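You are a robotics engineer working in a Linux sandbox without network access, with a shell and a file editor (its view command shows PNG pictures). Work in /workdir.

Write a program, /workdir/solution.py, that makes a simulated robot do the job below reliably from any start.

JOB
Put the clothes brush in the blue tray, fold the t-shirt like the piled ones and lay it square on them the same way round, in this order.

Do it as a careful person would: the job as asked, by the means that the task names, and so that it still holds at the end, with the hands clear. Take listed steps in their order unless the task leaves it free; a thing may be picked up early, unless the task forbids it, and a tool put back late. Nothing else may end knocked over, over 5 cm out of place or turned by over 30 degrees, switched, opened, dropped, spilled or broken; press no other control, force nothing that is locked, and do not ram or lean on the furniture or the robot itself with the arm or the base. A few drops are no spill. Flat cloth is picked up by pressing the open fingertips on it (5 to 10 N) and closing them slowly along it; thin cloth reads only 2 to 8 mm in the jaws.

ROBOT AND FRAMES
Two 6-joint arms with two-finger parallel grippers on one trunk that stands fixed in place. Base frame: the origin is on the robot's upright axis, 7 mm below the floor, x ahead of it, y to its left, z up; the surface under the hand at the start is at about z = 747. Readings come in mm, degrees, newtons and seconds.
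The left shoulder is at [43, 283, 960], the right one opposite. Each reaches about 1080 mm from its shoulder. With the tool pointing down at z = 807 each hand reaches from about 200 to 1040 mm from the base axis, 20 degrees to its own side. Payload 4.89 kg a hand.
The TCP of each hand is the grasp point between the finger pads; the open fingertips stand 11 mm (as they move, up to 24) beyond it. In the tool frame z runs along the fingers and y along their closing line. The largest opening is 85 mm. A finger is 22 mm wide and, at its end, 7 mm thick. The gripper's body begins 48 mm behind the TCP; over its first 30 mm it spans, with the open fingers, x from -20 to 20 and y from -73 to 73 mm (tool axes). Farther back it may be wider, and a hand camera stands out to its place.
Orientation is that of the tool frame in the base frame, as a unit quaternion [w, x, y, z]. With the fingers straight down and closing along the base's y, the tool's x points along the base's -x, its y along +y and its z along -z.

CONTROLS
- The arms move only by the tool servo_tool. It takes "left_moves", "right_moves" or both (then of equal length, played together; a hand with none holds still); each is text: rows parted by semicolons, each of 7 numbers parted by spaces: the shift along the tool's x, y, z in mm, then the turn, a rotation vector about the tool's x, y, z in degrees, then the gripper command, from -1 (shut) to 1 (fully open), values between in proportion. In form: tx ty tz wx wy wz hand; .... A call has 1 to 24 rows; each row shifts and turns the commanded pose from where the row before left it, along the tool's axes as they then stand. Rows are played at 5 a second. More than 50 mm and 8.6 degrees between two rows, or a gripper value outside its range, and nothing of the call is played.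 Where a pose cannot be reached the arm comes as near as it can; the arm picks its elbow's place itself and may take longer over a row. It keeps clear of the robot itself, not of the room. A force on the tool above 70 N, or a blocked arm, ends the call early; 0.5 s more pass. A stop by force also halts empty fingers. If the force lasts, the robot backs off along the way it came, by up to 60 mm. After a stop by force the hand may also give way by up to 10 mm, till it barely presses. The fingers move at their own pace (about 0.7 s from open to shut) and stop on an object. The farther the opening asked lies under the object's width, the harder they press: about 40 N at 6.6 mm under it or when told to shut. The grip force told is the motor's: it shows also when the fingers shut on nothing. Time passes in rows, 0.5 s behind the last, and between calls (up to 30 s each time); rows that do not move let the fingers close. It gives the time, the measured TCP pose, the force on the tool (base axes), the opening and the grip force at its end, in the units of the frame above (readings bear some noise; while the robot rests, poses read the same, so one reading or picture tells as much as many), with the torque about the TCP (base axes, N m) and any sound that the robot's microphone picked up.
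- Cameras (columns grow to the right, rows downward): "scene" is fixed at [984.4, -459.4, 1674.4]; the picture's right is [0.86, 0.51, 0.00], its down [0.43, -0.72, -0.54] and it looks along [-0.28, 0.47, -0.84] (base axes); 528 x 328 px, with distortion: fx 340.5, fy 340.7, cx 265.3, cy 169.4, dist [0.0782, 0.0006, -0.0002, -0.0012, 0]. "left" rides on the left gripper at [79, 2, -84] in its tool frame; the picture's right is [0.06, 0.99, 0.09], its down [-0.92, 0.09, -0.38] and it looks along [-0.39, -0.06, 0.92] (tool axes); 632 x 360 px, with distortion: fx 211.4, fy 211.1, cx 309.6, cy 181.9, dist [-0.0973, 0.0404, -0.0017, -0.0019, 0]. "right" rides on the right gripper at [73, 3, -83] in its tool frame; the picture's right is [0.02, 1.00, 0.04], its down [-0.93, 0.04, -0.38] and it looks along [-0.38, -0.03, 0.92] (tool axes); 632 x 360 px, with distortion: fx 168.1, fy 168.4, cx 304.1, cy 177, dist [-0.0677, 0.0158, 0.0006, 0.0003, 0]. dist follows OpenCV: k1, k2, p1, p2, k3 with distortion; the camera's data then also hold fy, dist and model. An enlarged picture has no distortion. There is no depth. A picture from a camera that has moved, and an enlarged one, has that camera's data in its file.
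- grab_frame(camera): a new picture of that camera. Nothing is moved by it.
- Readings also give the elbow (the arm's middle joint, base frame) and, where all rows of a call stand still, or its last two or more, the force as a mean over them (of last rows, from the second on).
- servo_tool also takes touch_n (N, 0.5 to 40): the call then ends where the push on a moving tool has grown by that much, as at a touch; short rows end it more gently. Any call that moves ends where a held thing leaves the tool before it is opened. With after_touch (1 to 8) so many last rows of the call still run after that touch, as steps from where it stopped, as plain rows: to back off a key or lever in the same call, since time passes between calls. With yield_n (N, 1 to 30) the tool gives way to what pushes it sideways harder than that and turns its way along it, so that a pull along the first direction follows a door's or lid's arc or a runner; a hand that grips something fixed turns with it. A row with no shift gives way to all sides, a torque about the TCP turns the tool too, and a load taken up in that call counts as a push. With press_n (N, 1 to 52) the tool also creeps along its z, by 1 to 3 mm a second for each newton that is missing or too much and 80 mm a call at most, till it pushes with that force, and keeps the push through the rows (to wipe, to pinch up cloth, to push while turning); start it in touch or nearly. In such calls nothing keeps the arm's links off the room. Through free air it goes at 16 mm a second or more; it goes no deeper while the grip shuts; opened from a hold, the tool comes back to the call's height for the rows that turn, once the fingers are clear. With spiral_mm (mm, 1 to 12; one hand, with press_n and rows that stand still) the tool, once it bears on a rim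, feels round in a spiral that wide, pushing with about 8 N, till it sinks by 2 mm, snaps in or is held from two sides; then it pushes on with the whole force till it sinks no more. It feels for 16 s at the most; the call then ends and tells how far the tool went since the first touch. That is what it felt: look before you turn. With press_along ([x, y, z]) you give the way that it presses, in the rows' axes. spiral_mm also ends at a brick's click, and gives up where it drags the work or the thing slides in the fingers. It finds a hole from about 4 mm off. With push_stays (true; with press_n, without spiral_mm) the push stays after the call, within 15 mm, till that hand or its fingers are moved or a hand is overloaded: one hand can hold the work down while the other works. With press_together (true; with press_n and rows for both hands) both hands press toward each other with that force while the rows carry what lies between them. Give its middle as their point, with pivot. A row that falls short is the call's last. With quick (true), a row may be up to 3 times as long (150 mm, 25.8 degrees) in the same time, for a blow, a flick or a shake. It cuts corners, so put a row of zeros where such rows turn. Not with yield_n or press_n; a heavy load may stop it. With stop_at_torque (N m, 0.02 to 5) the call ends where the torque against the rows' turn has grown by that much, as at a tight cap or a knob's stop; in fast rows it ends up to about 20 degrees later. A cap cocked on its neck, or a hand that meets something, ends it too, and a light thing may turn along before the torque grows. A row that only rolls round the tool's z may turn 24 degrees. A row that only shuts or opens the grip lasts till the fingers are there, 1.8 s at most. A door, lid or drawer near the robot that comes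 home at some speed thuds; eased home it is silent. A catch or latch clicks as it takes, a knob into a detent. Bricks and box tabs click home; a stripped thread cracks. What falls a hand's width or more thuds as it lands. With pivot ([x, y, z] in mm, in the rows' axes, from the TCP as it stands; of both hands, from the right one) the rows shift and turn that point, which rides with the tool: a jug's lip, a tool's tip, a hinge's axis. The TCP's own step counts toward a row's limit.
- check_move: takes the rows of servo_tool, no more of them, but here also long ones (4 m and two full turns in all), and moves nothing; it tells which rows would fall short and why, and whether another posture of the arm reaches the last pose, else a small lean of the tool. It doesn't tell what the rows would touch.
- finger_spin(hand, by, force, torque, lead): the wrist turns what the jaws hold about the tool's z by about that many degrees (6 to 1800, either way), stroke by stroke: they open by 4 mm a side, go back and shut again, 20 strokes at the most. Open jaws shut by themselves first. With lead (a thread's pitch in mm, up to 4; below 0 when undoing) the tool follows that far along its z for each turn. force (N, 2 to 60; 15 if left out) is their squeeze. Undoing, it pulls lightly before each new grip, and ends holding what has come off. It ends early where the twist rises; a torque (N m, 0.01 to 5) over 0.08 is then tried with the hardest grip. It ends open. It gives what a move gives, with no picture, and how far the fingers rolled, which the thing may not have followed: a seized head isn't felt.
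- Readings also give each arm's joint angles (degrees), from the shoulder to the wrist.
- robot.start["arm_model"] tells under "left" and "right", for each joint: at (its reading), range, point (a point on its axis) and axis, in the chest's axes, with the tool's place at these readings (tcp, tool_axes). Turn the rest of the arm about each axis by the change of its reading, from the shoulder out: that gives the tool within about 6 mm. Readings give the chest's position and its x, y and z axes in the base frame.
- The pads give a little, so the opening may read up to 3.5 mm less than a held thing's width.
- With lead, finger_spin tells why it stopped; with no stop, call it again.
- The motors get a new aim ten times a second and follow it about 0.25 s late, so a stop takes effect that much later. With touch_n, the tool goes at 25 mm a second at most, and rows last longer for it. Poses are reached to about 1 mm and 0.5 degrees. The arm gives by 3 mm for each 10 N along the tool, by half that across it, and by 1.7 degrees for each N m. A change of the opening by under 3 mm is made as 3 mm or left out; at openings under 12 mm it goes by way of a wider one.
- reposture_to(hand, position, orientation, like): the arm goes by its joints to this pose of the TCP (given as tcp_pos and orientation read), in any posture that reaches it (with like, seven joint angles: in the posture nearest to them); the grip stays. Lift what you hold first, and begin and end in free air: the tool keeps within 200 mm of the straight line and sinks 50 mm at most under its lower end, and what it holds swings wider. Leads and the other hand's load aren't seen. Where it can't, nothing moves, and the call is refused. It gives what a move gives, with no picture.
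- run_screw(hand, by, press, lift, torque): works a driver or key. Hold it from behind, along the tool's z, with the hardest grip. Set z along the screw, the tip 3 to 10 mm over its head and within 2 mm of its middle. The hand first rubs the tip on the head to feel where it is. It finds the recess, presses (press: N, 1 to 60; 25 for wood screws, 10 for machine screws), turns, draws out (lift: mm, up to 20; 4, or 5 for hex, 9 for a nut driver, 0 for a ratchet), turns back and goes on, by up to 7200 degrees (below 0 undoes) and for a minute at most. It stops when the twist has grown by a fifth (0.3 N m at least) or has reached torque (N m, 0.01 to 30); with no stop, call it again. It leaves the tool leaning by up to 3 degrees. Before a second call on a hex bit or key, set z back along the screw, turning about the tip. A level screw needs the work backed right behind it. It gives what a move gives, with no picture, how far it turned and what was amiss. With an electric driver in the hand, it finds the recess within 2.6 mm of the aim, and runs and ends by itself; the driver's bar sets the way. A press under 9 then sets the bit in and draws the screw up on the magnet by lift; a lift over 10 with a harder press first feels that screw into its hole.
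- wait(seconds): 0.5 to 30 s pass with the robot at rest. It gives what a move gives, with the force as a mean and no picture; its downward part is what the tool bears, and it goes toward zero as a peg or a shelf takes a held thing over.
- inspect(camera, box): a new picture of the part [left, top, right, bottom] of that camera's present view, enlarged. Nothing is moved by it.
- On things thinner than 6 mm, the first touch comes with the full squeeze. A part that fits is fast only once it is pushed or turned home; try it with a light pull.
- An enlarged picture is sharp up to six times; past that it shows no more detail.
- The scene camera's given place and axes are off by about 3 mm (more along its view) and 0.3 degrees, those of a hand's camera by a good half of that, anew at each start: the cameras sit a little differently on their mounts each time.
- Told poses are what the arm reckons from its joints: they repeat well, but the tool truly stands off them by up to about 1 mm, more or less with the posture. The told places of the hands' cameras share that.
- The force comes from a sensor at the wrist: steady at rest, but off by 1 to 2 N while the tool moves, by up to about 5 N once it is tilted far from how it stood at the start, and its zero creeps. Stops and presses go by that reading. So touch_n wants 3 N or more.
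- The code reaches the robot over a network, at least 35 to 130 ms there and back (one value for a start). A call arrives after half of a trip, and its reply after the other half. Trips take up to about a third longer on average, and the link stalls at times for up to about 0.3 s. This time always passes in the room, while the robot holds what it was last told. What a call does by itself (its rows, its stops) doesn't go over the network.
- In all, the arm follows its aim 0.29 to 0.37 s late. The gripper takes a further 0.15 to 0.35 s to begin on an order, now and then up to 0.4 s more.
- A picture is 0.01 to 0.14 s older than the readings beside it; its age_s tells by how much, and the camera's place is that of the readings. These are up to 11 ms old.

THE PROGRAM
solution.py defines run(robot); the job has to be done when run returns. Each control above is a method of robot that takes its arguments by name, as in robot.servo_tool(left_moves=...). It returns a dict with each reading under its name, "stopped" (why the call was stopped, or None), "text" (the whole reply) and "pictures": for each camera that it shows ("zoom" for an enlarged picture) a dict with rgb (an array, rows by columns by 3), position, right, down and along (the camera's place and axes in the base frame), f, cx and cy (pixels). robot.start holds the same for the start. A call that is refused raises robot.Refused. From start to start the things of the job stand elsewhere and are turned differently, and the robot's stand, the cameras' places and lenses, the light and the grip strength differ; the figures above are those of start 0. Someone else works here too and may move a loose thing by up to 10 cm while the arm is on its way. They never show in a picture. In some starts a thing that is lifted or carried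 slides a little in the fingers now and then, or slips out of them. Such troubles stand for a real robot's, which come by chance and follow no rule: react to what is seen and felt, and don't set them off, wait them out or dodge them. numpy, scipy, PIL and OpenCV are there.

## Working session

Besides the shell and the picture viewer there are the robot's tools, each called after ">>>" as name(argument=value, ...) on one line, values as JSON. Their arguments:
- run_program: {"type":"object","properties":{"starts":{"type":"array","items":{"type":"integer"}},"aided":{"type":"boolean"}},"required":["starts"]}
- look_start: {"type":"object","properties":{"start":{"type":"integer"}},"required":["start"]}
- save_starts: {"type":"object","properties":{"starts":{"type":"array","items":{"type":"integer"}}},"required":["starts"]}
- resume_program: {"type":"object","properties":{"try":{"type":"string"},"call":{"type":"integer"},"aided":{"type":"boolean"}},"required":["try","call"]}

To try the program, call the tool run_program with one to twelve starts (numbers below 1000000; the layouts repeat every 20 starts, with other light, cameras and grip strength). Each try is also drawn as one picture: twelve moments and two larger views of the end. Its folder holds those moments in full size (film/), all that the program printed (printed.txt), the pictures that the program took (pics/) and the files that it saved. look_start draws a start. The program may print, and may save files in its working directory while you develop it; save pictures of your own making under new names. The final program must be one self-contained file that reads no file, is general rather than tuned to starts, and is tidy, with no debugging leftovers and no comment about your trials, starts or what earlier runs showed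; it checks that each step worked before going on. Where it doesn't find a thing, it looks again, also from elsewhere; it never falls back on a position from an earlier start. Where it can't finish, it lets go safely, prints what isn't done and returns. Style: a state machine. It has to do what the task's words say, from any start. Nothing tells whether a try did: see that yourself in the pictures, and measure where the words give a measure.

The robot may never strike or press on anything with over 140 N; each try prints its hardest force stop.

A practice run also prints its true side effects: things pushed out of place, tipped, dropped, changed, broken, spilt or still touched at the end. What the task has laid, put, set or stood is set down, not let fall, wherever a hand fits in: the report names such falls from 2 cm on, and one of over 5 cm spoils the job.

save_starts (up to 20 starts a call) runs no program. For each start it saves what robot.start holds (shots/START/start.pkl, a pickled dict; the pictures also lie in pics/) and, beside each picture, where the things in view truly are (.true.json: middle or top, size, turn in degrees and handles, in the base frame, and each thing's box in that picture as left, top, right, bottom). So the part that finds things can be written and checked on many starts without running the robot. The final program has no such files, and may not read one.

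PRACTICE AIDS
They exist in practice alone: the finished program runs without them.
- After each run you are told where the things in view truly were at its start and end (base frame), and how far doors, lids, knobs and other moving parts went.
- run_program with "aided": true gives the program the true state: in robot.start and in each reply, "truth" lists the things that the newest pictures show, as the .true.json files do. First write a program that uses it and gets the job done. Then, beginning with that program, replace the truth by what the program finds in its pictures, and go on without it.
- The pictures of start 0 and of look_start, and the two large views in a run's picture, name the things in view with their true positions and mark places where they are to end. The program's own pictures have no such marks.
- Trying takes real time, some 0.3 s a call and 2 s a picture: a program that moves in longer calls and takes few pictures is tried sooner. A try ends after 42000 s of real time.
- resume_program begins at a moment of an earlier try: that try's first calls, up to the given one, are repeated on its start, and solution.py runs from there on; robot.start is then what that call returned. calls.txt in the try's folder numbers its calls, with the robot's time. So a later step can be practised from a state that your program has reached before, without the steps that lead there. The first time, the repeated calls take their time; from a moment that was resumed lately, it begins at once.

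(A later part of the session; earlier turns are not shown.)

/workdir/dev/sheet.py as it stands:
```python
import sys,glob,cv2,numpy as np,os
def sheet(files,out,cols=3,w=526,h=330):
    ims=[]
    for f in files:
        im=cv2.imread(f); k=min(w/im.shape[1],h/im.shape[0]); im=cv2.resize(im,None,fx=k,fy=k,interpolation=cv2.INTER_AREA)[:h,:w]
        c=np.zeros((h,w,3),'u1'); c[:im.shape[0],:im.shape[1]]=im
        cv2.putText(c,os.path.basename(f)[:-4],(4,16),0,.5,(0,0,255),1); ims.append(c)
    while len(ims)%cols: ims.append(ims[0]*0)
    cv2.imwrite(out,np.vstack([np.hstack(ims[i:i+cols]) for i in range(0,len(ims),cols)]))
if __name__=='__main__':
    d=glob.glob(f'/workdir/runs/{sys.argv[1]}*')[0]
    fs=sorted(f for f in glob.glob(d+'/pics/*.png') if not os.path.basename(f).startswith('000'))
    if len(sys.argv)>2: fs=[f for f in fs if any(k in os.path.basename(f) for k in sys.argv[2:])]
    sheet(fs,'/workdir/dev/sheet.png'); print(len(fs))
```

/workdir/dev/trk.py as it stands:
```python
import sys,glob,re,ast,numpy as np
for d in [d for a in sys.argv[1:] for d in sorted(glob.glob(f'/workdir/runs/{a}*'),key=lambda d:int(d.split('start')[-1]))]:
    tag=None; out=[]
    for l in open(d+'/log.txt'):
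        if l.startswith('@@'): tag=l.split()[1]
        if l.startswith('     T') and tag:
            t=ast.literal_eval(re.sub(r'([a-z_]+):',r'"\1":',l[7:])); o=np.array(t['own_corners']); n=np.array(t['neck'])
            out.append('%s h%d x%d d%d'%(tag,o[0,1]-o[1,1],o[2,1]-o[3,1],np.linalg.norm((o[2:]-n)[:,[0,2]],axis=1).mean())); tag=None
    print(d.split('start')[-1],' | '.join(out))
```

>>> run_program(starts=[401,402,404,405,406,408,409,411,412,413,415,416], aided=true)

```text
start 401: the program ran to its end; ended at 80 s after 119 calls; force stops 0; side effects: none; picture: runs/017_start401/film.png
truly, at the start (base frame, mm): clothes brush middle [291.0, -325.0, 751.0], turned -26.0 degrees; blue tray top [641.0, 346.0, 738.0], turned -107.0 degrees; yellow t-shirt middle [484.0, -92.0, 737.0], its own corners (two of the hem, then the upper outer ends) [[231.0, 101.0, 736.0], [224.0, -263.0, 736.0], [610.0, -361.0, 736.0], [530.0, -5.0, 747.0]], the middle of its top edge [710.0, -89.0, 736.0], 98% lying open; blue tray middle [641.0, 346.0, 746.0], turned -107.0 degrees; folded yellow t-shirt middle [395.0, 313.0, 786.0], turned -114.0 degrees; folded yellow t-shirt middle [394.0, 306.0, 765.0], turned -113.0 degrees; folded yellow t-shirt middle [402.0, 311.0, 744.0], turned -115.0 degrees
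truly, at the end (base frame, mm): clothes brush middle [291.0, -325.0, 751.0], turned -26.0 degrees; blue tray top [641.0, 346.0, 738.0], turned -107.0 degrees; yellow t-shirt middle [484.0, -92.0, 737.0], its own corners (two of the hem, then the upper outer ends) [[231.0, 101.0, 736.0], [224.0, -263.0, 736.0], [610.0, -361.0, 736.0], [530.0, -5.0, 747.0]], the middle of its top edge [710.0, -89.0, 736.0], 98% lying open; red tape gun middle [406.0, 690.0, 763.0], turned -24.0 degrees
aim_at_brush: the arms have no free way there
aim_at_brush: the arms have no free way there
aim_at_brush: the arms have no free way there
aim_at_brush: the arms have no free way there
aim_at_brush: the arms have no free way there
aim_at_brush: the arms have no free way there
aim_at_brush: the arms have no free way there
aim_at_brush: the arms have no free way there
aim_at_brush: the arms have no free way there
Stopped: too many steps went wrong. Not done: put the brush in the tray, fold the t-shirt, lay it square on the pile.
real 80

start 402: the program ran to its end; ended at 212 s after 133 calls; force stops 0; side effects: none; picture: runs/017_start402/film.png
truly, at the start (base frame, mm): clothes brush middle [415.0, -359.0, 760.0], turned -31.0 degrees; blue tray top [744.0, 349.0, 747.0], turned -97.0 degrees; yellow t-shirt middle [580.0, -91.0, 745.0], its own corners (two of the hem, then the upper outer ends) [[322.0, 91.0, 744.0], [319.0, -273.0, 745.0], [724.0, -288.0, 761.0], [710.0, 179.0, 745.0]], the middle of its top edge [801.0, -98.0, 744.0], 100% lying open; blue tray middle [744.0, 349.0, 754.0], turned -97.0 degrees; folded yellow t-shirt middle [473.0, 331.0, 794.0], turned -80.0 degrees; folded yellow t-shirt middle [479.0, 330.0, 773.0], turned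 -79.0 degrees; folded yellow t-shirt middle [484.0, 337.0, 753.0], turned -82.0 degrees; red tape gun middle [478.0, 583.0, 771.0], turned -16.0 degrees
truly, at the end (base frame, mm): clothes brush middle [745.0, 349.0, 765.0], turned 82.0 degrees; blue tray top [744.0, 349.0, 747.0], turned -97.0 degrees; yellow t-shirt middle [464.0, 332.0, 819.0], its own corners (two of the hem, then the upper outer ends) [[537.0, 431.0, 807.0], [567.0, 246.0, 806.0], [504.0, 355.0, 810.0], [547.0, 385.0, 807.0]], the middle of its top edge [583.0, 350.0, 806.0], 30% lying open; red tape gun middle [478.0, 583.0, 771.0], turned -16.0 degrees
truly, parts that move: brown carton right wall turns from 90 (shut) to 0 (open) degrees: 2 at the start, 2 to 2 on the way, 2 at the end; brown carton right top flap turns from 90 (shut) to 0 (open) degrees: -0 at the start, -0 to -0 on the way, -0 at the end; brown carton back wall turns from 90 (shut) to 0 (open) degrees: 178 at the start, 178 to 178 on the way, 178 at the end; brown carton back top flap turns from 90 (shut) to 0 (open) degrees: 0 at the start, 0 to 0 on the way, 0 at the end; brown carton back bottom flap turns from 90 (shut) to 0 (open) degrees: 0 at the start, 0 to 0 on the way, 0 at the end
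stroke [364.0, -275.0] 59
real 1668

start 404: the program ran to its end; ended at 181 s after 118 calls; force stops 0; side effects: none; picture: runs/017_start404/film.png
truly, at the start (base frame, mm): clothes brush middle [508.0, -326.0, 762.0], turned 164.0 degrees; blue tray top [699.0, 394.0, 749.0], turned -73.0 degrees; yellow t-shirt middle [550.0, -46.0, 748.0], its own corners (two of the hem, then the upper outer ends) [[394.0, 40.0, 769.0], [285.0, -220.0, 747.0], [670.0, -321.0, 747.0], [681.0, 227.0, 747.0]], the middle of its top edge [773.0, -49.0, 746.0], 100% lying open; folded yellow t-shirt middle [425.0, 338.0, 797.0], turned -87.0 degrees; folded yellow t-shirt middle [432.0, 335.0, 776.0], turned -86.0 degrees; folded yellow t-shirt middle [437.0, 340.0, 755.0], turned -88.0 degrees; blue tray middle [699.0, 394.0, 757.0], turned -73.0 degrees
truly, at the end (base frame, mm): clothes brush middle [699.0, 388.0, 767.0], turned 107.0 degrees; blue tray top [699.0, 394.0, 749.0], turned -73.0 degrees; yellow t-shirt middle [409.0, 338.0, 823.0], its own corners (two of the hem, then the upper outer ends) [[506.0, 414.0, 813.0], [491.0, 235.0, 806.0], [432.0, 358.0, 812.0], [463.0, 314.0, 821.0]], the middle of its top edge [539.0, 349.0, 809.0], 30% lying open
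truly, parts that move: brown carton back bottom flap turns from 90 (shut) to 0 (open) degrees: 0 at the start, 0 to 0 on the way, 0 at the end
stroke [5.0, 177.0] 82
real 1462

start 405: the program ran to its end; ended at 228 s after 134 calls; force stops 0; side effects: none; picture: runs/017_start405/film.png
truly, at the start (base frame, mm): clothes brush middle [475.0, -207.0, 767.0], turned 19.0 degrees; blue tray top [632.0, 501.0, 754.0], turned -77.0 degrees; yellow t-shirt middle [518.0, 45.0, 752.0], its own corners (two of the hem, then the upper outer ends) [[245.0, 201.0, 751.0], [281.0, -162.0, 752.0], [679.0, -208.0, 751.0], [625.0, 324.0, 757.0]], the middle of its top edge [692.0, 52.0, 771.0], 99% lying open; blue tray middle [632.0, 501.0, 761.0], turned -77.0 degrees; folded yellow t-shirt middle [345.0, 429.0, 801.0], turned -89.0 degrees; folded yellow t-shirt middle [348.0, 420.0, 780.0], turned -88.0 degrees; folded yellow t-shirt middle [353.0, 425.0, 760.0], turned -90.0 degrees
truly, at the end (base frame, mm): clothes brush middle [633.0, 500.0, 772.0], turned -77.0 degrees; blue tray top [632.0, 501.0, 754.0], turned -77.0 degrees; yellow t-shirt middle [332.0, 427.0, 822.0], its own corners (two of the hem, then the upper outer ends) [[430.0, 507.0, 823.0], [379.0, 328.0, 793.0], [429.0, 398.0, 822.0], [375.0, 423.0, 816.0]], the middle of its top edge [451.0, 447.0, 813.0], 30% lying open
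truly, parts that move: brown carton back wall turns from 90 (shut) to 0 (open) degrees: 178 at the start, 178 to 178 on the way, 178 at the end; brown carton back bottom flap turns from 90 (shut) to 0 (open) degrees: 0 at the start, 0 to 0 on the way, 0 at the end
stroke [491.0, 59.0] 62
real 1528

start 406: the program ran to its end; ended at 192 s after 127 calls; force stops 0; side effects: none; picture: runs/017_start406/film.png
truly, at the start (base frame, mm): clothes brush middle [530.0, -329.0, 753.0], turned -16.0 degrees; blue tray top [672.0, 417.0, 739.0], turned -81.0 degrees; yellow t-shirt middle [551.0, -49.0, 738.0], its own corners (two of the hem, then the upper outer ends) [[271.0, 100.0, 737.0], [345.0, -206.0, 737.0], [708.0, -307.0, 736.0], [645.0, 237.0, 737.0]], the middle of its top edge [772.0, -24.0, 737.0], 100% lying open; folded yellow t-shirt middle [430.0, 349.0, 787.0], turned -91.0 degrees; folded yellow t-shirt middle [433.0, 338.0, 766.0], turned -90.0 degrees; folded yellow t-shirt middle [438.0, 342.0, 745.0], turned -92.0 degrees; blue tray middle [672.0, 417.0, 747.0], turned -81.0 degrees
truly, at the end (base frame, mm): clothes brush middle [671.0, 418.0, 758.0], turned -81.0 degrees; blue tray top [672.0, 417.0, 739.0], turned -81.0 degrees; yellow t-shirt middle [413.0, 345.0, 811.0], its own corners (two of the hem, then the upper outer ends) [[503.0, 398.0, 803.0], [501.0, 289.0, 803.0], [486.0, 368.0, 801.0], [471.0, 333.0, 813.0]], the middle of its top edge [541.0, 343.0, 799.0], 29% lying open; red tape gun middle [393.0, 640.0, 764.0], turned 42.0 degrees
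truly, parts that move: brown carton right bottom flap turns from 90 (shut) to 0 (open) degrees: -0 at the start, -0 to -0 on the way, -0 at the end; brown carton right wall turns from 90 (shut) to 0 (open) degrees: 2 at the start, 2 to 2 on the way, 2 at the end; brown carton back top flap turns from 90 (shut) to 0 (open) degrees: 0 at the start, 0 to 0 on the way, 0 at the end; brown carton back wall turns from 90 (shut) to 0 (open) degrees: 178 at the start, 178 to 178 on the way, 178 at the end
carry_brush: stopped in row 5 (left hand): the held thing left the tool; the commanded pose is now the measured one
real 1698

start 408: the program ran to its end; ended at 227 s after 136 calls; force stops 0; side effects: none; picture: runs/017_start408/film.png
truly, at the start (base frame, mm): clothes brush middle [407.0, -338.0, 754.0], turned 4.0 degrees; blue tray top [725.0, 383.0, 741.0], turned -100.0 degrees; yellow t-shirt middle [569.0, -64.0, 740.0], its own corners (two of the hem, then the upper outer ends) [[307.0, 100.0, 738.0], [322.0, -261.0, 739.0], [598.0, -174.0, 746.0], [691.0, 207.0, 739.0]], the middle of its top edge [795.0, -65.0, 738.0], 97% lying open; blue tray middle [725.0, 383.0, 749.0], turned -100.0 degrees; folded yellow t-shirt middle [488.0, 343.0, 789.0], turned -76.0 degrees; folded yellow t-shirt middle [494.0, 343.0, 768.0], turned -75.0 degrees; folded yellow t-shirt middle [499.0, 351.0, 747.0], turned -78.0 degrees
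truly, at the end (base frame, mm): clothes brush middle [725.0, 379.0, 759.0], turned 81.0 degrees; blue tray top [725.0, 383.0, 741.0], turned -100.0 degrees; yellow t-shirt middle [485.0, 346.0, 812.0], its own corners (two of the hem, then the upper outer ends) [[507.0, 459.0, 745.0], [590.0, 243.0, 782.0], [553.0, 315.0, 811.0], [544.0, 396.0, 800.0]], the middle of its top edge [601.0, 377.0, 801.0], 31% lying open; red tape gun middle [463.0, 709.0, 766.0], turned -33.0 degrees
truly, parts that move: brown carton right top flap turns from 90 (shut) to 0 (open) degrees: -0 at the start, -0 to -0 on the way, -0 at the end; brown carton back top flap turns from 90 (shut) to 0 (open) degrees: 0 at the start, 0 to 0 on the way, 0 at the end; brown carton back wall turns from 90 (shut) to 0 (open) degrees: 178 at the start, 178 to 178 on the way, 178 at the end; brown carton back bottom flap turns from 90 (shut) to 0 (open) degrees: 0 at the start, 0 to 0 on the way, 0 at the end; brown carton right wall turns from 90 (shut) to 0 (open) degrees: 2 at the start, 2 to 2 on the way, 2 at the end
stroke [373.0, -277.0] 114
real 1752

start 409: the program ran to its end; ended at 221 s after 135 calls; force stops 0; side effects: none; picture: runs/017_start409/film.png
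truly, at the start (base frame, mm): clothes brush middle [344.0, -238.0, 759.0], turned 12.0 degrees; blue tray top [687.0, 416.0, 745.0], turned -107.0 degrees; yellow t-shirt middle [495.0, -16.0, 744.0], its own corners (two of the hem, then the upper outer ends) [[237.0, 171.0, 743.0], [237.0, -191.0, 743.0], [624.0, -283.0, 743.0], [567.0, 84.0, 756.0]], the middle of its top edge [718.0, -8.0, 743.0], 98% lying open; blue tray middle [687.0, 416.0, 753.0], turned -107.0 degrees; folded yellow t-shirt middle [410.0, 437.0, 793.0], turned -69.0 degrees; folded yellow t-shirt middle [416.0, 432.0, 772.0], turned -68.0 degrees; folded yellow t-shirt middle [419.0, 441.0, 751.0], turned -71.0 degrees
truly, at the end (base frame, mm): clothes brush middle [684.0, 420.0, 764.0], turned 73.0 degrees; blue tray top [687.0, 416.0, 745.0], turned -107.0 degrees; yellow t-shirt middle [404.0, 422.0, 819.0], its own corners (two of the hem, then the upper outer ends) [[422.0, 522.0, 809.0], [508.0, 354.0, 773.0], [480.0, 452.0, 810.0], [448.0, 489.0, 804.0]], the middle of its top edge [527.0, 457.0, 805.0], 31% lying open; red tape gun middle [404.0, 694.0, 770.0], turned -22.0 degrees
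truly, parts that move: brown carton back wall turns from 90 (shut) to 0 (open) degrees: 178 at the start, 178 to 178 on the way, 178 at the end; brown carton back top flap turns from 90 (shut) to 0 (open) degrees: 0 at the start, 0 to 0 on the way, 0 at the end; brown carton back bottom flap turns from 90 (shut) to 0 (open) degrees: 0 at the start, 0 to 0 on the way, 0 at the end
stroke [372.0, 278.0] 109
real 1605

start 411: the program ran to its end; ended at 214 s after 133 calls; force stops 0; side effects: none; picture: runs/017_start411/film.png
truly, at the start (base frame, mm): clothes brush middle [367.0, -206.0, 754.0], turned -9.0 degrees; blue tray top [692.0, 428.0, 741.0], turned -95.0 degrees; yellow t-shirt middle [529.0, 21.0, 739.0], its own corners (two of the hem, then the upper outer ends) [[269.0, 203.0, 738.0], [408.0, -15.0, 751.0], [650.0, -257.0, 739.0], [656.0, 291.0, 739.0]], the middle of its top edge [750.0, 16.0, 738.0], 100% lying open; folded yellow t-shirt middle [421.0, 418.0, 789.0], turned -115.0 degrees; folded yellow t-shirt middle [420.0, 412.0, 768.0], turned -114.0 degrees; blue tray middle [692.0, 428.0, 749.0], turned -95.0 degrees; folded yellow t-shirt middle [428.0, 417.0, 747.0], turned -117.0 degrees
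truly, at the end (base frame, mm): clothes brush middle [688.0, 430.0, 759.0], turned 85.0 degrees; blue tray top [692.0, 428.0, 741.0], turned -95.0 degrees; yellow t-shirt middle [402.0, 420.0, 810.0], its own corners (two of the hem, then the upper outer ends) [[512.0, 445.0, 807.0], [405.0, 304.0, 786.0], [452.0, 341.0, 800.0], [488.0, 432.0, 806.0]], the middle of its top edge [517.0, 378.0, 801.0], 32% lying open; red tape gun middle [448.0, 707.0, 766.0], turned 11.0 degrees
truly, parts that move: brown carton back top flap turns from 90 (shut) to 0 (open) degrees: 0 at the start, 0 to 0 on the way, 0 at the end
stroke [5.0, -177.0] 106
Stopped: the t-shirt hangs over the pile's edge. Not done: fold the t-shirt, lay it square on the pile.
real 1780

start 412: the program ran to its end; ended at 168 s after 105 calls; force stops 0; side effects: none; picture: runs/017_start412/film.png
truly, at the start (base frame, mm): clothes brush middle [534.0, -315.0, 754.0], turned 0.0 degrees; blue tray top [759.0, 350.0, 741.0], turned -68.0 degrees; yellow t-shirt middle [638.0, -72.0, 739.0], its own corners (two of the hem, then the upper outer ends) [[362.0, 85.0, 738.0], [397.0, -278.0, 739.0], [790.0, -333.0, 739.0], [738.0, 213.0, 739.0]], the middle of its top edge [861.0, -51.0, 738.0], 100% lying open; folded yellow t-shirt middle [486.0, 350.0, 788.0], turned -54.0 degrees; blue tray middle [759.0, 350.0, 748.0], turned -68.0 degrees; folded yellow t-shirt middle [493.0, 345.0, 767.0], turned -53.0 degrees; folded yellow t-shirt middle [494.0, 354.0, 747.0], turned -56.0 degrees; red tape gun middle [527.0, 616.0, 765.0], turned -21.0 degrees
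truly, at the end (base frame, mm): clothes brush middle [762.0, 351.0, 759.0], turned -69.0 degrees; blue tray top [759.0, 350.0, 741.0], turned -68.0 degrees; yellow t-shirt middle [478.0, 341.0, 812.0], its own corners (two of the hem, then the upper outer ends) [[512.0, 466.0, 808.0], [601.0, 330.0, 800.0], [509.0, 380.0, 804.0], [526.0, 359.0, 810.0]], the middle of its top edge [584.0, 409.0, 800.0], 30% lying open
truly, parts that move: brown carton right wall turns from 90 (shut) to 0 (open) degrees: 2 at the start, 2 to 2 on the way, 2 at the end; brown carton right top flap turns from 90 (shut) to 0 (open) degrees: -0 at the start, -0 to -0 on the way, -0 at the end; brown carton back wall turns from 90 (shut) to 0 (open) degrees: 178 at the start, 178 to 178 on the way, 178 at the end; brown carton back top flap turns from 90 (shut) to 0 (open) degrees: 0 at the start, 0 to 0 on the way, 0 at the end
real 1291

start 413: the program ran to its end; ended at 109 s after 121 calls; force stops 0; side effects: none; picture: runs/017_start413/film.png
truly, at the start (base frame, mm): clothes brush middle [336.0, -276.0, 766.0], turned 7.0 degrees; blue tray top [705.0, 414.0, 753.0], turned -88.0 degrees; yellow t-shirt middle [505.0, -19.0, 752.0], its own corners (two of the hem, then the upper outer ends) [[264.0, 180.0, 751.0], [236.0, -183.0, 751.0], [537.0, -154.0, 772.0], [658.0, 238.0, 751.0]], the middle of its top edge [728.0, -44.0, 751.0], 99% lying open; blue tray middle [705.0, 414.0, 761.0], turned -88.0 degrees; folded yellow t-shirt middle [448.0, 434.0, 801.0], turned -112.0 degrees; folded yellow t-shirt middle [448.0, 420.0, 780.0], turned -110.0 degrees; folded yellow t-shirt middle [455.0, 426.0, 759.0], turned -113.0 degrees
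truly, at the end (base frame, mm): clothes brush middle [336.0, -276.0, 766.0], turned 7.0 degrees; blue tray top [705.0, 414.0, 753.0], turned -88.0 degrees; yellow t-shirt middle [505.0, -19.0, 752.0], its own corners (two of the hem, then the upper outer ends) [[264.0, 180.0, 751.0], [236.0, -183.0, 751.0], [537.0, -154.0, 772.0], [658.0, 238.0, 751.0]], the middle of its top edge [728.0, -44.0, 751.0], 99% lying open
grasp_brush: an arm fell short of its pose
grasp_brush: an arm fell short of its pose
grasp_brush: an arm fell short of its pose
aim_at_brush: the arms have no free way there
aim_at_brush: stopped in row 24 (left hand): the arm was blocked (arm near the other arm); the commanded pose is now the measured one
aim_at_brush: the arms have no free way there
aim_at_brush: the arms have no free way there
aim_at_brush: the arms have no free way there
aim_at_brush: the arms have no free way there
Stopped: too many steps went wrong. Not done: put the brush in the tray, fold the t-shirt, lay it square on the pile.
real 102

start 415: the program ran to its end; ended at 214 s after 133 calls; force stops 0; side effects: none; picture: runs/017_start415/film.png
truly, at the start (base frame, mm): clothes brush middle [492.0, -333.0, 758.0], turned -19.0 degrees; blue tray top [841.0, 328.0, 744.0], turned -96.0 degrees; yellow t-shirt middle [632.0, -71.0, 743.0], its own corners (two of the hem, then the upper outer ends) [[539.0, 49.0, 757.0], [350.0, -219.0, 743.0], [725.0, -356.0, 743.0], [786.0, 189.0, 742.0]], the middle of its top edge [852.0, -94.0, 742.0], 100% lying open; folded yellow t-shirt middle [566.0, 385.0, 792.0], turned -95.0 degrees; folded yellow t-shirt middle [572.0, 380.0, 771.0], turned -94.0 degrees; folded yellow t-shirt middle [575.0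, 384.0, 750.0], turned -96.0 degrees; blue tray middle [841.0, 328.0, 752.0], turned -96.0 degrees
truly, at the end (base frame, mm): clothes brush middle [841.0, 333.0, 763.0], turned 83.0 degrees; blue tray top [841.0, 328.0, 744.0], turned -96.0 degrees; yellow t-shirt middle [553.0, 392.0, 815.0], its own corners (two of the hem, then the upper outer ends) [[641.0, 482.0, 796.0], [622.0, 253.0, 799.0], [601.0, 387.0, 807.0], [656.0, 458.0, 812.0]], the middle of its top edge [682.0, 379.0, 804.0], 33% lying open
truly, parts that move: brown carton right wall turns from 90 (shut) to 0 (open) degrees: 2 at the start, 2 to 2 on the way, 2 at the end; brown carton right top flap turns from 90 (shut) to 0 (open) degrees: -0 at the start, -0 to -0 on the way, -0 at the end; brown carton back top flap turns from 90 (shut) to 0 (open) degrees: 0 at the start, 0 to 0 on the way, 0 at the end; brown carton back wall turns from 90 (shut) to 0 (open) degrees: 178 at the start, 178 to 178 on the way, 178 at the end; brown carton back bottom flap turns from 90 (shut) to 0 (open) degrees: 0 at the start, 0 to 0 on the way, 0 at the end
stroke [3.0, 173.0] 90
real 1616

start 416: the program ran to its end; ended at 184 s after 123 calls; force stops 0; side effects: none; picture: runs/017_start416/film.png
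truly, at the start (base frame, mm): clothes brush middle [361.0, -255.0, 762.0], turned -16.0 degrees; blue tray top [748.0, 367.0, 749.0], turned -103.0 degrees; yellow t-shirt middle [559.0, -33.0, 747.0], its own corners (two of the hem, then the upper outer ends) [[303.0, 156.0, 746.0], [441.0, -123.0, 773.0], [670.0, -313.0, 747.0], [694.0, 235.0, 747.0]], the middle of its top edge [778.0, -44.0, 746.0], 99% lying open; blue tray middle [748.0, 367.0, 757.0], turned -103.0 degrees; folded yellow t-shirt middle [492.0, 413.0, 797.0], turned -86.0 degrees; folded yellow t-shirt middle [498.0, 412.0, 776.0], turned -85.0 degrees; folded yellow t-shirt middle [504.0, 417.0, 755.0], turned -87.0 degrees
truly, at the end (base frame, mm): clothes brush middle [747.0, 371.0, 767.0], turned 77.0 degrees; blue tray top [748.0, 367.0, 749.0], turned -103.0 degrees; yellow t-shirt middle [473.0, 412.0, 820.0], its own corners (two of the hem, then the upper outer ends) [[555.0, 507.0, 812.0], [568.0, 356.0, 816.0], [526.0, 419.0, 812.0], [524.0, 412.0, 816.0]], the middle of its top edge [606.0, 425.0, 809.0], 32% lying open; red tape gun middle [451.0, 685.0, 774.0], turned 34.0 degrees
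truly, parts that move: brown carton right top flap turns from 90 (shut) to 0 (open) degrees: -0 at the start, -0 to -0 on the way, -0 at the end; brown carton right wall turns from 90 (shut) to 0 (open) degrees: 2 at the start, 2 to 2 on the way, 2 at the end; brown carton back top flap turns from 90 (shut) to 0 (open) degrees: 0 at the start, 0 to 0 on the way, 0 at the end; brown carton back wall turns from 90 (shut) to 0 (open) degrees: 178 at the start, 178 to 178 on the way, 178 at the end; brown carton back bottom flap turns from 90 (shut) to 0 (open) degrees: 0 at the start, 0 to 0 on the way, 0 at the end
stroke [3.0, -174.0] 98
real 1583
```

```bash
cd /workdir; python3 dev/seq.py top 017 > /tmp/seq.txt; grep -A1 ' a ' /tmp/seq.txt | grep -v '^--' | sed 's/|.*//' | paste - - | sed 's/  */ /g'; python3 dev/trk.py 017
```

```text
 402 27 a -131..119 b -126..143 	 cor (-114 97 5) (-115 -103 18) (93 -111 13) (91 128 5) neck (111 0 1) top 49
 402 28 a -132..120 b -122..129 	 cor (-113 97 6) (-116 -102 18) (101 -102 16) (73 131 -3) neck (112 0 1) top 52
 402 29 a -132..120 b -123..126 	 cor (-113 97 6) (-116 -102 18) (100 -103 15) (73 129 -4) neck (112 0 1) top 52
 402 30 a -132..120 b -123..124 	 cor (-113 97 6) (-116 -102 18) (100 -103 16) (102 101 13) neck (112 0 1) top 52
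 404 29 a -131..126 b -125..122 	 cor (-118 94 7) (-111 -104 23) (106 -95 19) (99 116 13) neck (114 6 2) top 43
 404 30 a -131..127 b -118..117 	 cor (-117 94 7) (-111 -104 23) (105 -95 19) (107 106 20) neck (114 5 2) top 45
 405 27 a -130..117 b -149..114 	 cor (-117 -118 1) (78 -155 -24) (91 106 14) (-116 96 17) neck (108 -7 2) top 34
 405 28 a -132..119 b -139..107 	 cor (-116 -112 -1) (77 -149 -15) (98 89 26) (-114 104 17) neck (109 0 2) top 36
 405 29 a -132..119 b -137..107 	 cor (-116 -111 -1) (75 -147 -16) (102 83 31) (-114 104 17) neck (109 1 2) top 37
 405 30 a -132..119 b -134..106 	 cor (-116 -111 -1) (92 -126 1) (103 83 30) (-114 104 17) neck (108 1 2) top 37
 406 31 a -141..119 b -124..118 	 cor (-119 -98 4) (99 -115 1) (91 116 -2) (-125 93 11) neck (112 -5 2) top 35
 406 32 a -139..120 b -115..114 	 cor (-118 -99 4) (104 -103 17) (95 108 3) (-125 93 11) neck (111 -4 2) top 37
 408 28 a -123..125 b -140..142 	 cor (-107 108 11) (-107 -95 11) (89 -138 -9) (100 111 -9) neck (114 11 2) top 42
 408 29 a -123..125 b -133..129 	 cor (-107 106 13) (-108 -96 10) (80 -134 -5) (107 100 0) neck (116 8 2) top 47
 408 30 a -123..125 b -124..120 	 cor (-106 105 15) (-109 -97 10) (85 -121 5) (98 112 -5) neck (117 8 2) top 51
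 408 31 a -123..125 b -122..119 	 cor (-106 105 15) (-109 -97 10) (84 -120 6) (111 98 5) neck (117 8 2) top 51
 409 28 a -135..125 b -149..134 	 cor (-113 101 10) (-118 -105 10) (78 -156 7) (84 112 -5) neck (114 -26 2) top 43
 409 29 a -135..126 b -136..128 	 cor (-113 101 10) (-119 -102 17) (78 -137 3) (89 102 3) neck (116 -24 2) top 43
 409 30 a -136..126 b -132..128 	 cor (-113 101 10) (-119 -102 17) (80 -132 6) (95 95 8) neck (116 -23 2) top 43
 409 31 a -135..126 b -129..128 	 cor (-113 101 10) (-119 -102 17) (84 -128 7) (96 96 8) neck (116 -23 2) top 43
 411 27 a -144..117 b -142..136 	 cor (-119 -97 16) (74 -140 -31) (66 136 -10) (-131 89 3) neck (104 11 2) top 34
 411 28 a -145..118 b -140..123 	 cor (-120 -96 16) (79 -130 -24) (88 110 10) (-131 89 2) neck (105 11 2) top 39
 411 29 a -146..118 b -139..115 	 cor (-122 -97 15) (69 -142 -26) (90 102 14) (-130 87 1) neck (104 7 2) top 42
 411 30 a -146..118 b -139..115 	 cor (-122 -97 15) (68 -144 -23) (91 102 15) (-129 87 0) neck (104 7 2) top 42
 412 25 a -126..122 b -129..120 	 cor (-118 97 6) (-112 -103 18) (96 -129 14) (90 117 6) neck (112 -10 1) top 41
 412 26 a -128..123 b -121..113 	 cor (-118 97 5) (-114 -103 17) (106 -107 28) (92 108 9) neck (114 -10 1) top 41
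 415 27 a -136..127 b -126..146 	 cor (-119 103 17) (-122 -101 6) (97 -113 4) (90 132 1) neck (113 13 2) top 37
 415 28 a -139..126 b -119..135 	 cor (-120 101 19) (-123 -102 5) (108 -92 23) (99 110 3) neck (114 11 2) top 42
 415 29 a -139..126 b -118..133 	 cor (-121 99 20) (-124 -105 5) (109 -96 23) (99 108 5) neck (115 9 2) top 43
 415 30 a -139..126 b -118..133 	 cor (-121 99 20) (-124 -105 5) (109 -95 24) (100 108 8) neck (115 9 2) top 43
 416 27 a -140..123 b -126..133 	 cor (-128 100 7) (-126 -98 5) (98 -115 -3) (91 122 3) neck (114 4 2) top 36
 416 28 a -143..123 b -120..125 	 cor (-128 100 7) (-127 -98 4) (93 -122 -6) (107 103 18) neck (115 4 2) top 38
 416 29 a -143..124 b -114..123 	 cor (-128 100 7) (-127 -98 4) (95 -118 -4) (108 102 20) neck (115 4 2) top 39
401 after h364 x-356 d140
402 strip h65 x103 d94 | over h177 x-4 d61 | top h193 x-31 d57 | top h186 x-30 d57 | top h185 x-30 d57 | top h185 x-30 d57 | after h185 x-30 d57
404 strip h54 x102 d93 | over h163 x61 d78 | top h187 x42 d91 | top h179 x44 d91 | after h179 x44 d91
405 strip h68 x82 d84 | over h195 x-31 d47 | top h187 x-31 d48 | top h181 x-26 d51 | top h181 x-25 d51 | top h179 x-25 d49 | after h179 x-25 d49
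406 strip h79 x77 d96 | over h114 x38 d69 | top h112 x37 d64 | top h109 x35 d63 | after h109 x35 d63
408 strip h52 x75 d98 | over h235 x-76 d43 | top h202 x-86 d52 | top h205 x-83 d53 | top h213 x-82 d53 | top h216 x-81 d53 | after h216 x-81 d53
409 strip h66 x71 d94 | over h149 x-29 d62 | top h164 x-45 d61 | top h166 x-40 d62 | top h167 x-38 d63 | top h168 x-37 d63 | after h168 x-37 d63
411 strip h54 x93 d98 | over h170 x-80 d47 | top h160 x-94 d46 | top h146 x-92 d47 | top h142 x-91 d47 | top h141 x-91 d47 | after h141 x-91 d47
412 strip h59 x110 d90 | over h146 x18 d68 | top h151 x19 d64 | top h136 x21 d66 | after h136 x21 d66
413 after h363 x-392 d131
415 strip h57 x114 d93 | over h194 x-43 d56 | top h225 x-87 d52 | top h227 x-75 d53 | top h229 x-73 d54 | top h229 x-71 d54 | after h229 x-71 d54
416 strip h56 x82 d98 | over h160 x10 d67 | top h166 x7 d79 | top h155 x7 d81 | top h151 x7 d81 | after h151 x7 d81
```

View /workdir/dev/sheet.png

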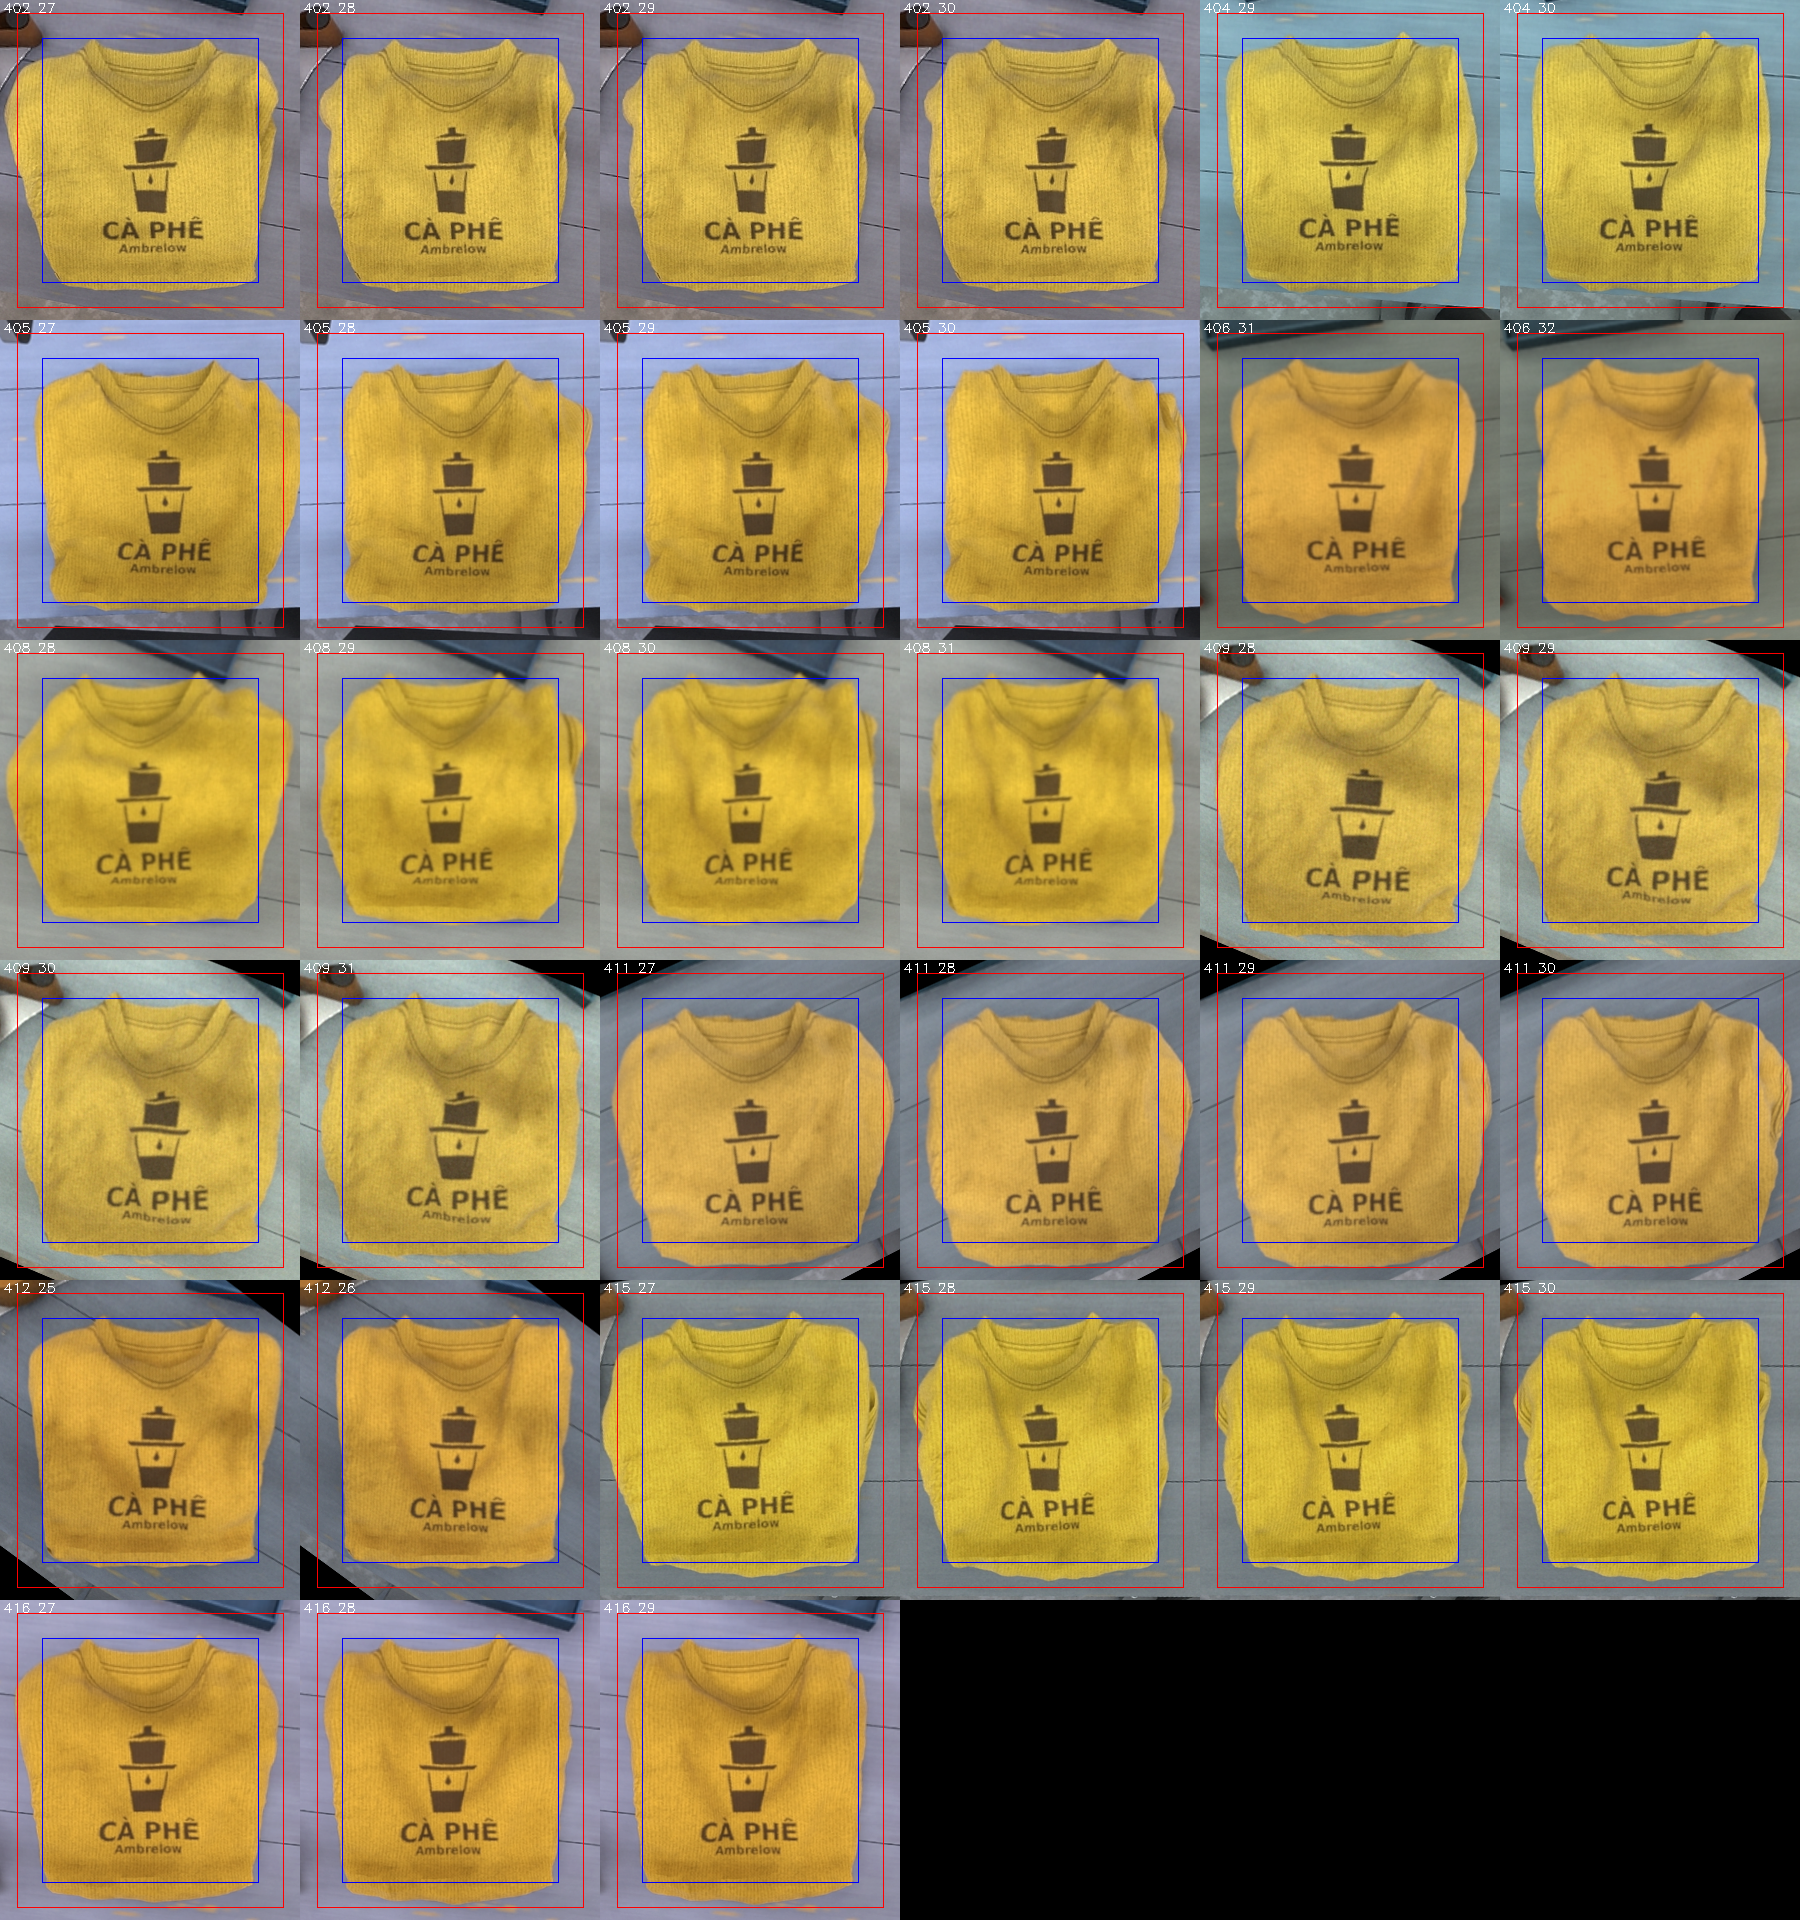

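```bash
cd /workdir && for d in runs/011* runs/012* runs/014* runs/015* runs/017*; do echo -n "$(basename $d) "; grep 'press_n' $d/log.txt | sed -E "s/.*press_n': ([0-9]+).* g([0-9.]+)\/.* g([0-9.]+)\/.*/\1:\2,\3/" | tr '\n' ' '; echo; done; grep -A12 '== lift_strip' runs/017_start408/log.txt | grep servo | cut -c1-190; which gcc g++ cc clang; python3 -c "import numba" ; python3 -c "import mujoco"; nproc; python3 dev/sheet.py 014_start134 057 059 062 064
```

```text
011_start0 7:3.5,2.8 7:4.8,3.5 8:4.8,4.0 
012_start43 
012_start45 7:3.6,4.3 7:3.1,5.2 8:7.6,4.8 
012_start66 
012_start70 7:3.6,6.1 7:6.1,6.1 8:8.3,6.5 
012_start87 7:2.5,4.0 7:2.9,2.9 8:3.6,4.4 
012_start99 7:3.3,2.4 7:2.4,3.3 8:3.5,4.0 
014_start114 7:5.6,4.8 7:5.2,5.2 8:4.4,4.4 
014_start134 7:3.2,4.4 7:3.9,4.4 8:4.4,4.4 
014_start154 7:4.4,4.4 7:4.7,5.2 8:5.2,5.7 
014_start174 7:3.5,4.0 7:4.8,4.5 8:6.8,6.0 
014_start194 7:4.8,3.1 7:4.3,2.9 8:4.8,4.3 10:2.9,4.3 
014_start254 7:5.2,3.0 7:3.7,4.8 8:4.4,4.1 10:3.7,4.8 
015_start274 7:5.2,4.7 7:4.7,3.9 8:4.7,3.1 8:4.7,3.1 8:3.6,3.1 
015_start294 7:4.4,3.2 7:4.4,4.0 8:2.8,6.4 8:4.4,4.0 8:4.8,6.0 
015_start314 7:2.9,4.3 7:5.5,5.2 8:3.1,3.6 8:5.2,6.8 
015_start334 7:3.6,3.6 7:4.3,5.0 8:3.6,5.9 8:5.9,3.6 
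015_start354 7:3.5,3.1 7:5.9,3.5 8:6.2,4.7 8:5.5,7.0 10:7.0,7.0 
017_start401 
017_start402 7:4.8,4.5 7:3.5,4.8 8:4.5,4.5 
017_start404 7:4.7,3.9 7:5.5,5.1 8:4.3,4.7 
017_start405 7:3.6,4.0 7:5.3,5.0 8:4.3,3.3 
017_start406 7:3.6,4.5 7:3.3,3.3 8:3.9,5.1 
017_start408 7:4.8,4.8 7:5.1,3.5 8:3.8,4.5 
017_start409 7:2.8,6.0 7:3.6,2.4 8:3.6,4.8 
017_start411 7:3.2,3.6 7:5.2,4.8 8:4.8,2.0 
017_start412 7:3.6,3.1 7:3.6,3.1 8:4.4,4.4 
017_start413 
017_start415 7:3.5,3.5 7:3.2,3.5 8:6.4,4.0 
017_start416 7:6.0,4.8 7:3.7,3.9 8:4.8,7.1 
#90 servo  real=776 t=131.4 | l [551.3,1.7,811.8] F[1.4,0.1,1.6] g40.0/0.1 | r [554.9,-174.6,812.8] F[2.4,-0.9,1.6] g40.3/0.0 
#94 servo  real=789 t=132.9 | l [551.2,1.9,771.4] F[1.6,0.2,1.4] g40.0/0.0 | r [555.6,-174.8,773.0] F[1.9,-0.9,2.1] g40.3/0.0 
#95 servo {'press_n': 8} real=1101 t=144.3 | l [551.4,-0.4,766.1] F[0.4,1.4,8.5] g3.8/30.7 | r [555.7,-171.7,765.8] F[3.4,-1.3,6.8] g4.5/7.8 
#96 servo  real=1235 t=148.6 | l [748.9,8.9,1099.8] F[1.1,0.8,1.3] g3.5/30.3 | r [757.8,-170.8,1097.1] F[1.2,-0.6,0.4] g3.2/4.5 
#97 servo  real=1363 t=152.9 | l [551.1,447.9,1100.3] F[1.9,-0.3,0.8] g3.5/30.2 | r [593.5,272.2,1097.7] F[3.1,-1.9,0.7] g3.2/4.0 
2
4which: no gcc in (/usr/local/sbin:/usr/local/bin:/usr/sbin:/usr/bin:/sbin:/bin)
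which: no g++ in (/usr/local/sbin:/usr/local/bin:/usr/sbin:/usr/bin:/sbin:/bin)
which: no cc in (/usr/local/sbin:/usr/local/bin:/usr/sbin:/usr/bin:/sbin:/bin)
which: no clang in (/usr/local/sbin:/usr/local/bin:/usr/sbin:/usr/bin:/sbin:/bin)
Traceback (most recent call last):
  File "<string>", line 1, in <module>
    import numba
ModuleNotFoundError: No module named 'numba'
```

```bash
cd /workdir && python3 - <<'EOF'
import sys; sys.path.insert(0,'dev')
import sheet,glob
fs=[]
for s in (114,134,154):
    a=sorted(glob.glob(f'runs/014_start{s}/pics/*.png')); fs+=a[-5:-2]
sheet.sheet(fs,'dev/sheet.png',3,600,400)
EOF
grep -h 'press_n' runs/017_start408/log.txt runs/017_start404/log.txt | cut -c1-200; grep -B1 -h 'press_n' runs/017*/log.txt | grep -o ' t=[0-9.]*' | tr -d ' t=' | paste - - | awk '{printf "%.1f ", $2-$1}'
```

```text
#57 servo {'press_n': 7} real=247 t=82.2 | l [344.8,-182.7,763.3] F[0.6,0.0,5.8] g4.8/3.7 | r [763.8,-169.6,764.7] F[-0.6,-0.3,7.3] g4.8/4.8 
#72 servo {'press_n': 7} real=526 t=106.1 | l [754.1,16.8,762.9] F[-1.6,1.0,7.3] g5.1/3.5 | r [331.6,5.5,763.6] F[-0.2,-1.7,8.1] g3.5/31.1 
#95 servo {'press_n': 8} real=1101 t=144.3 | l [551.4,-0.4,766.1] F[0.4,1.4,8.5] g3.8/30.7 | r [555.7,-171.7,765.8] F[3.4,-1.3,6.8] g4.5/7.8 
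#57 servo {'press_n': 7} real=279 t=82.3 | l [315.3,-141.0,771.4] F[0.0,0.3,7.2] g4.7/8.1 | r [733.7,-153.0,771.7] F[-1.5,-0.1,7.2] g3.9/7.0 
#72 servo {'press_n': 7} real=577 t=106.6 | l [736.4,38.9,771.6] F[0.3,-0.7,7.1] g5.5/4.0 | r [316.5,43.8,771.4] F[-0.1,-0.5,7.2] g5.1/5.5 
#95 servo {'press_n': 8} real=978 t=137.6 | l [536.4,30.8,774.5] F[0.1,-0.3,8.0] g4.3/39.6 | r [528.4,-143.8,774.3] F[1.5,-0.6,8.2] g4.7/39.9 
7.1 7.3 3.5 7.3 7.3 3.5 7.4 7.4 7.3 7.5 3.9 4.2 7.4 7.1 11.4 7.1 7.5 7.4 3.0 7.1 4.2 2.5 7.3 3.3 3.5 3.2 3.8 7.2 3.0 3.5 
```

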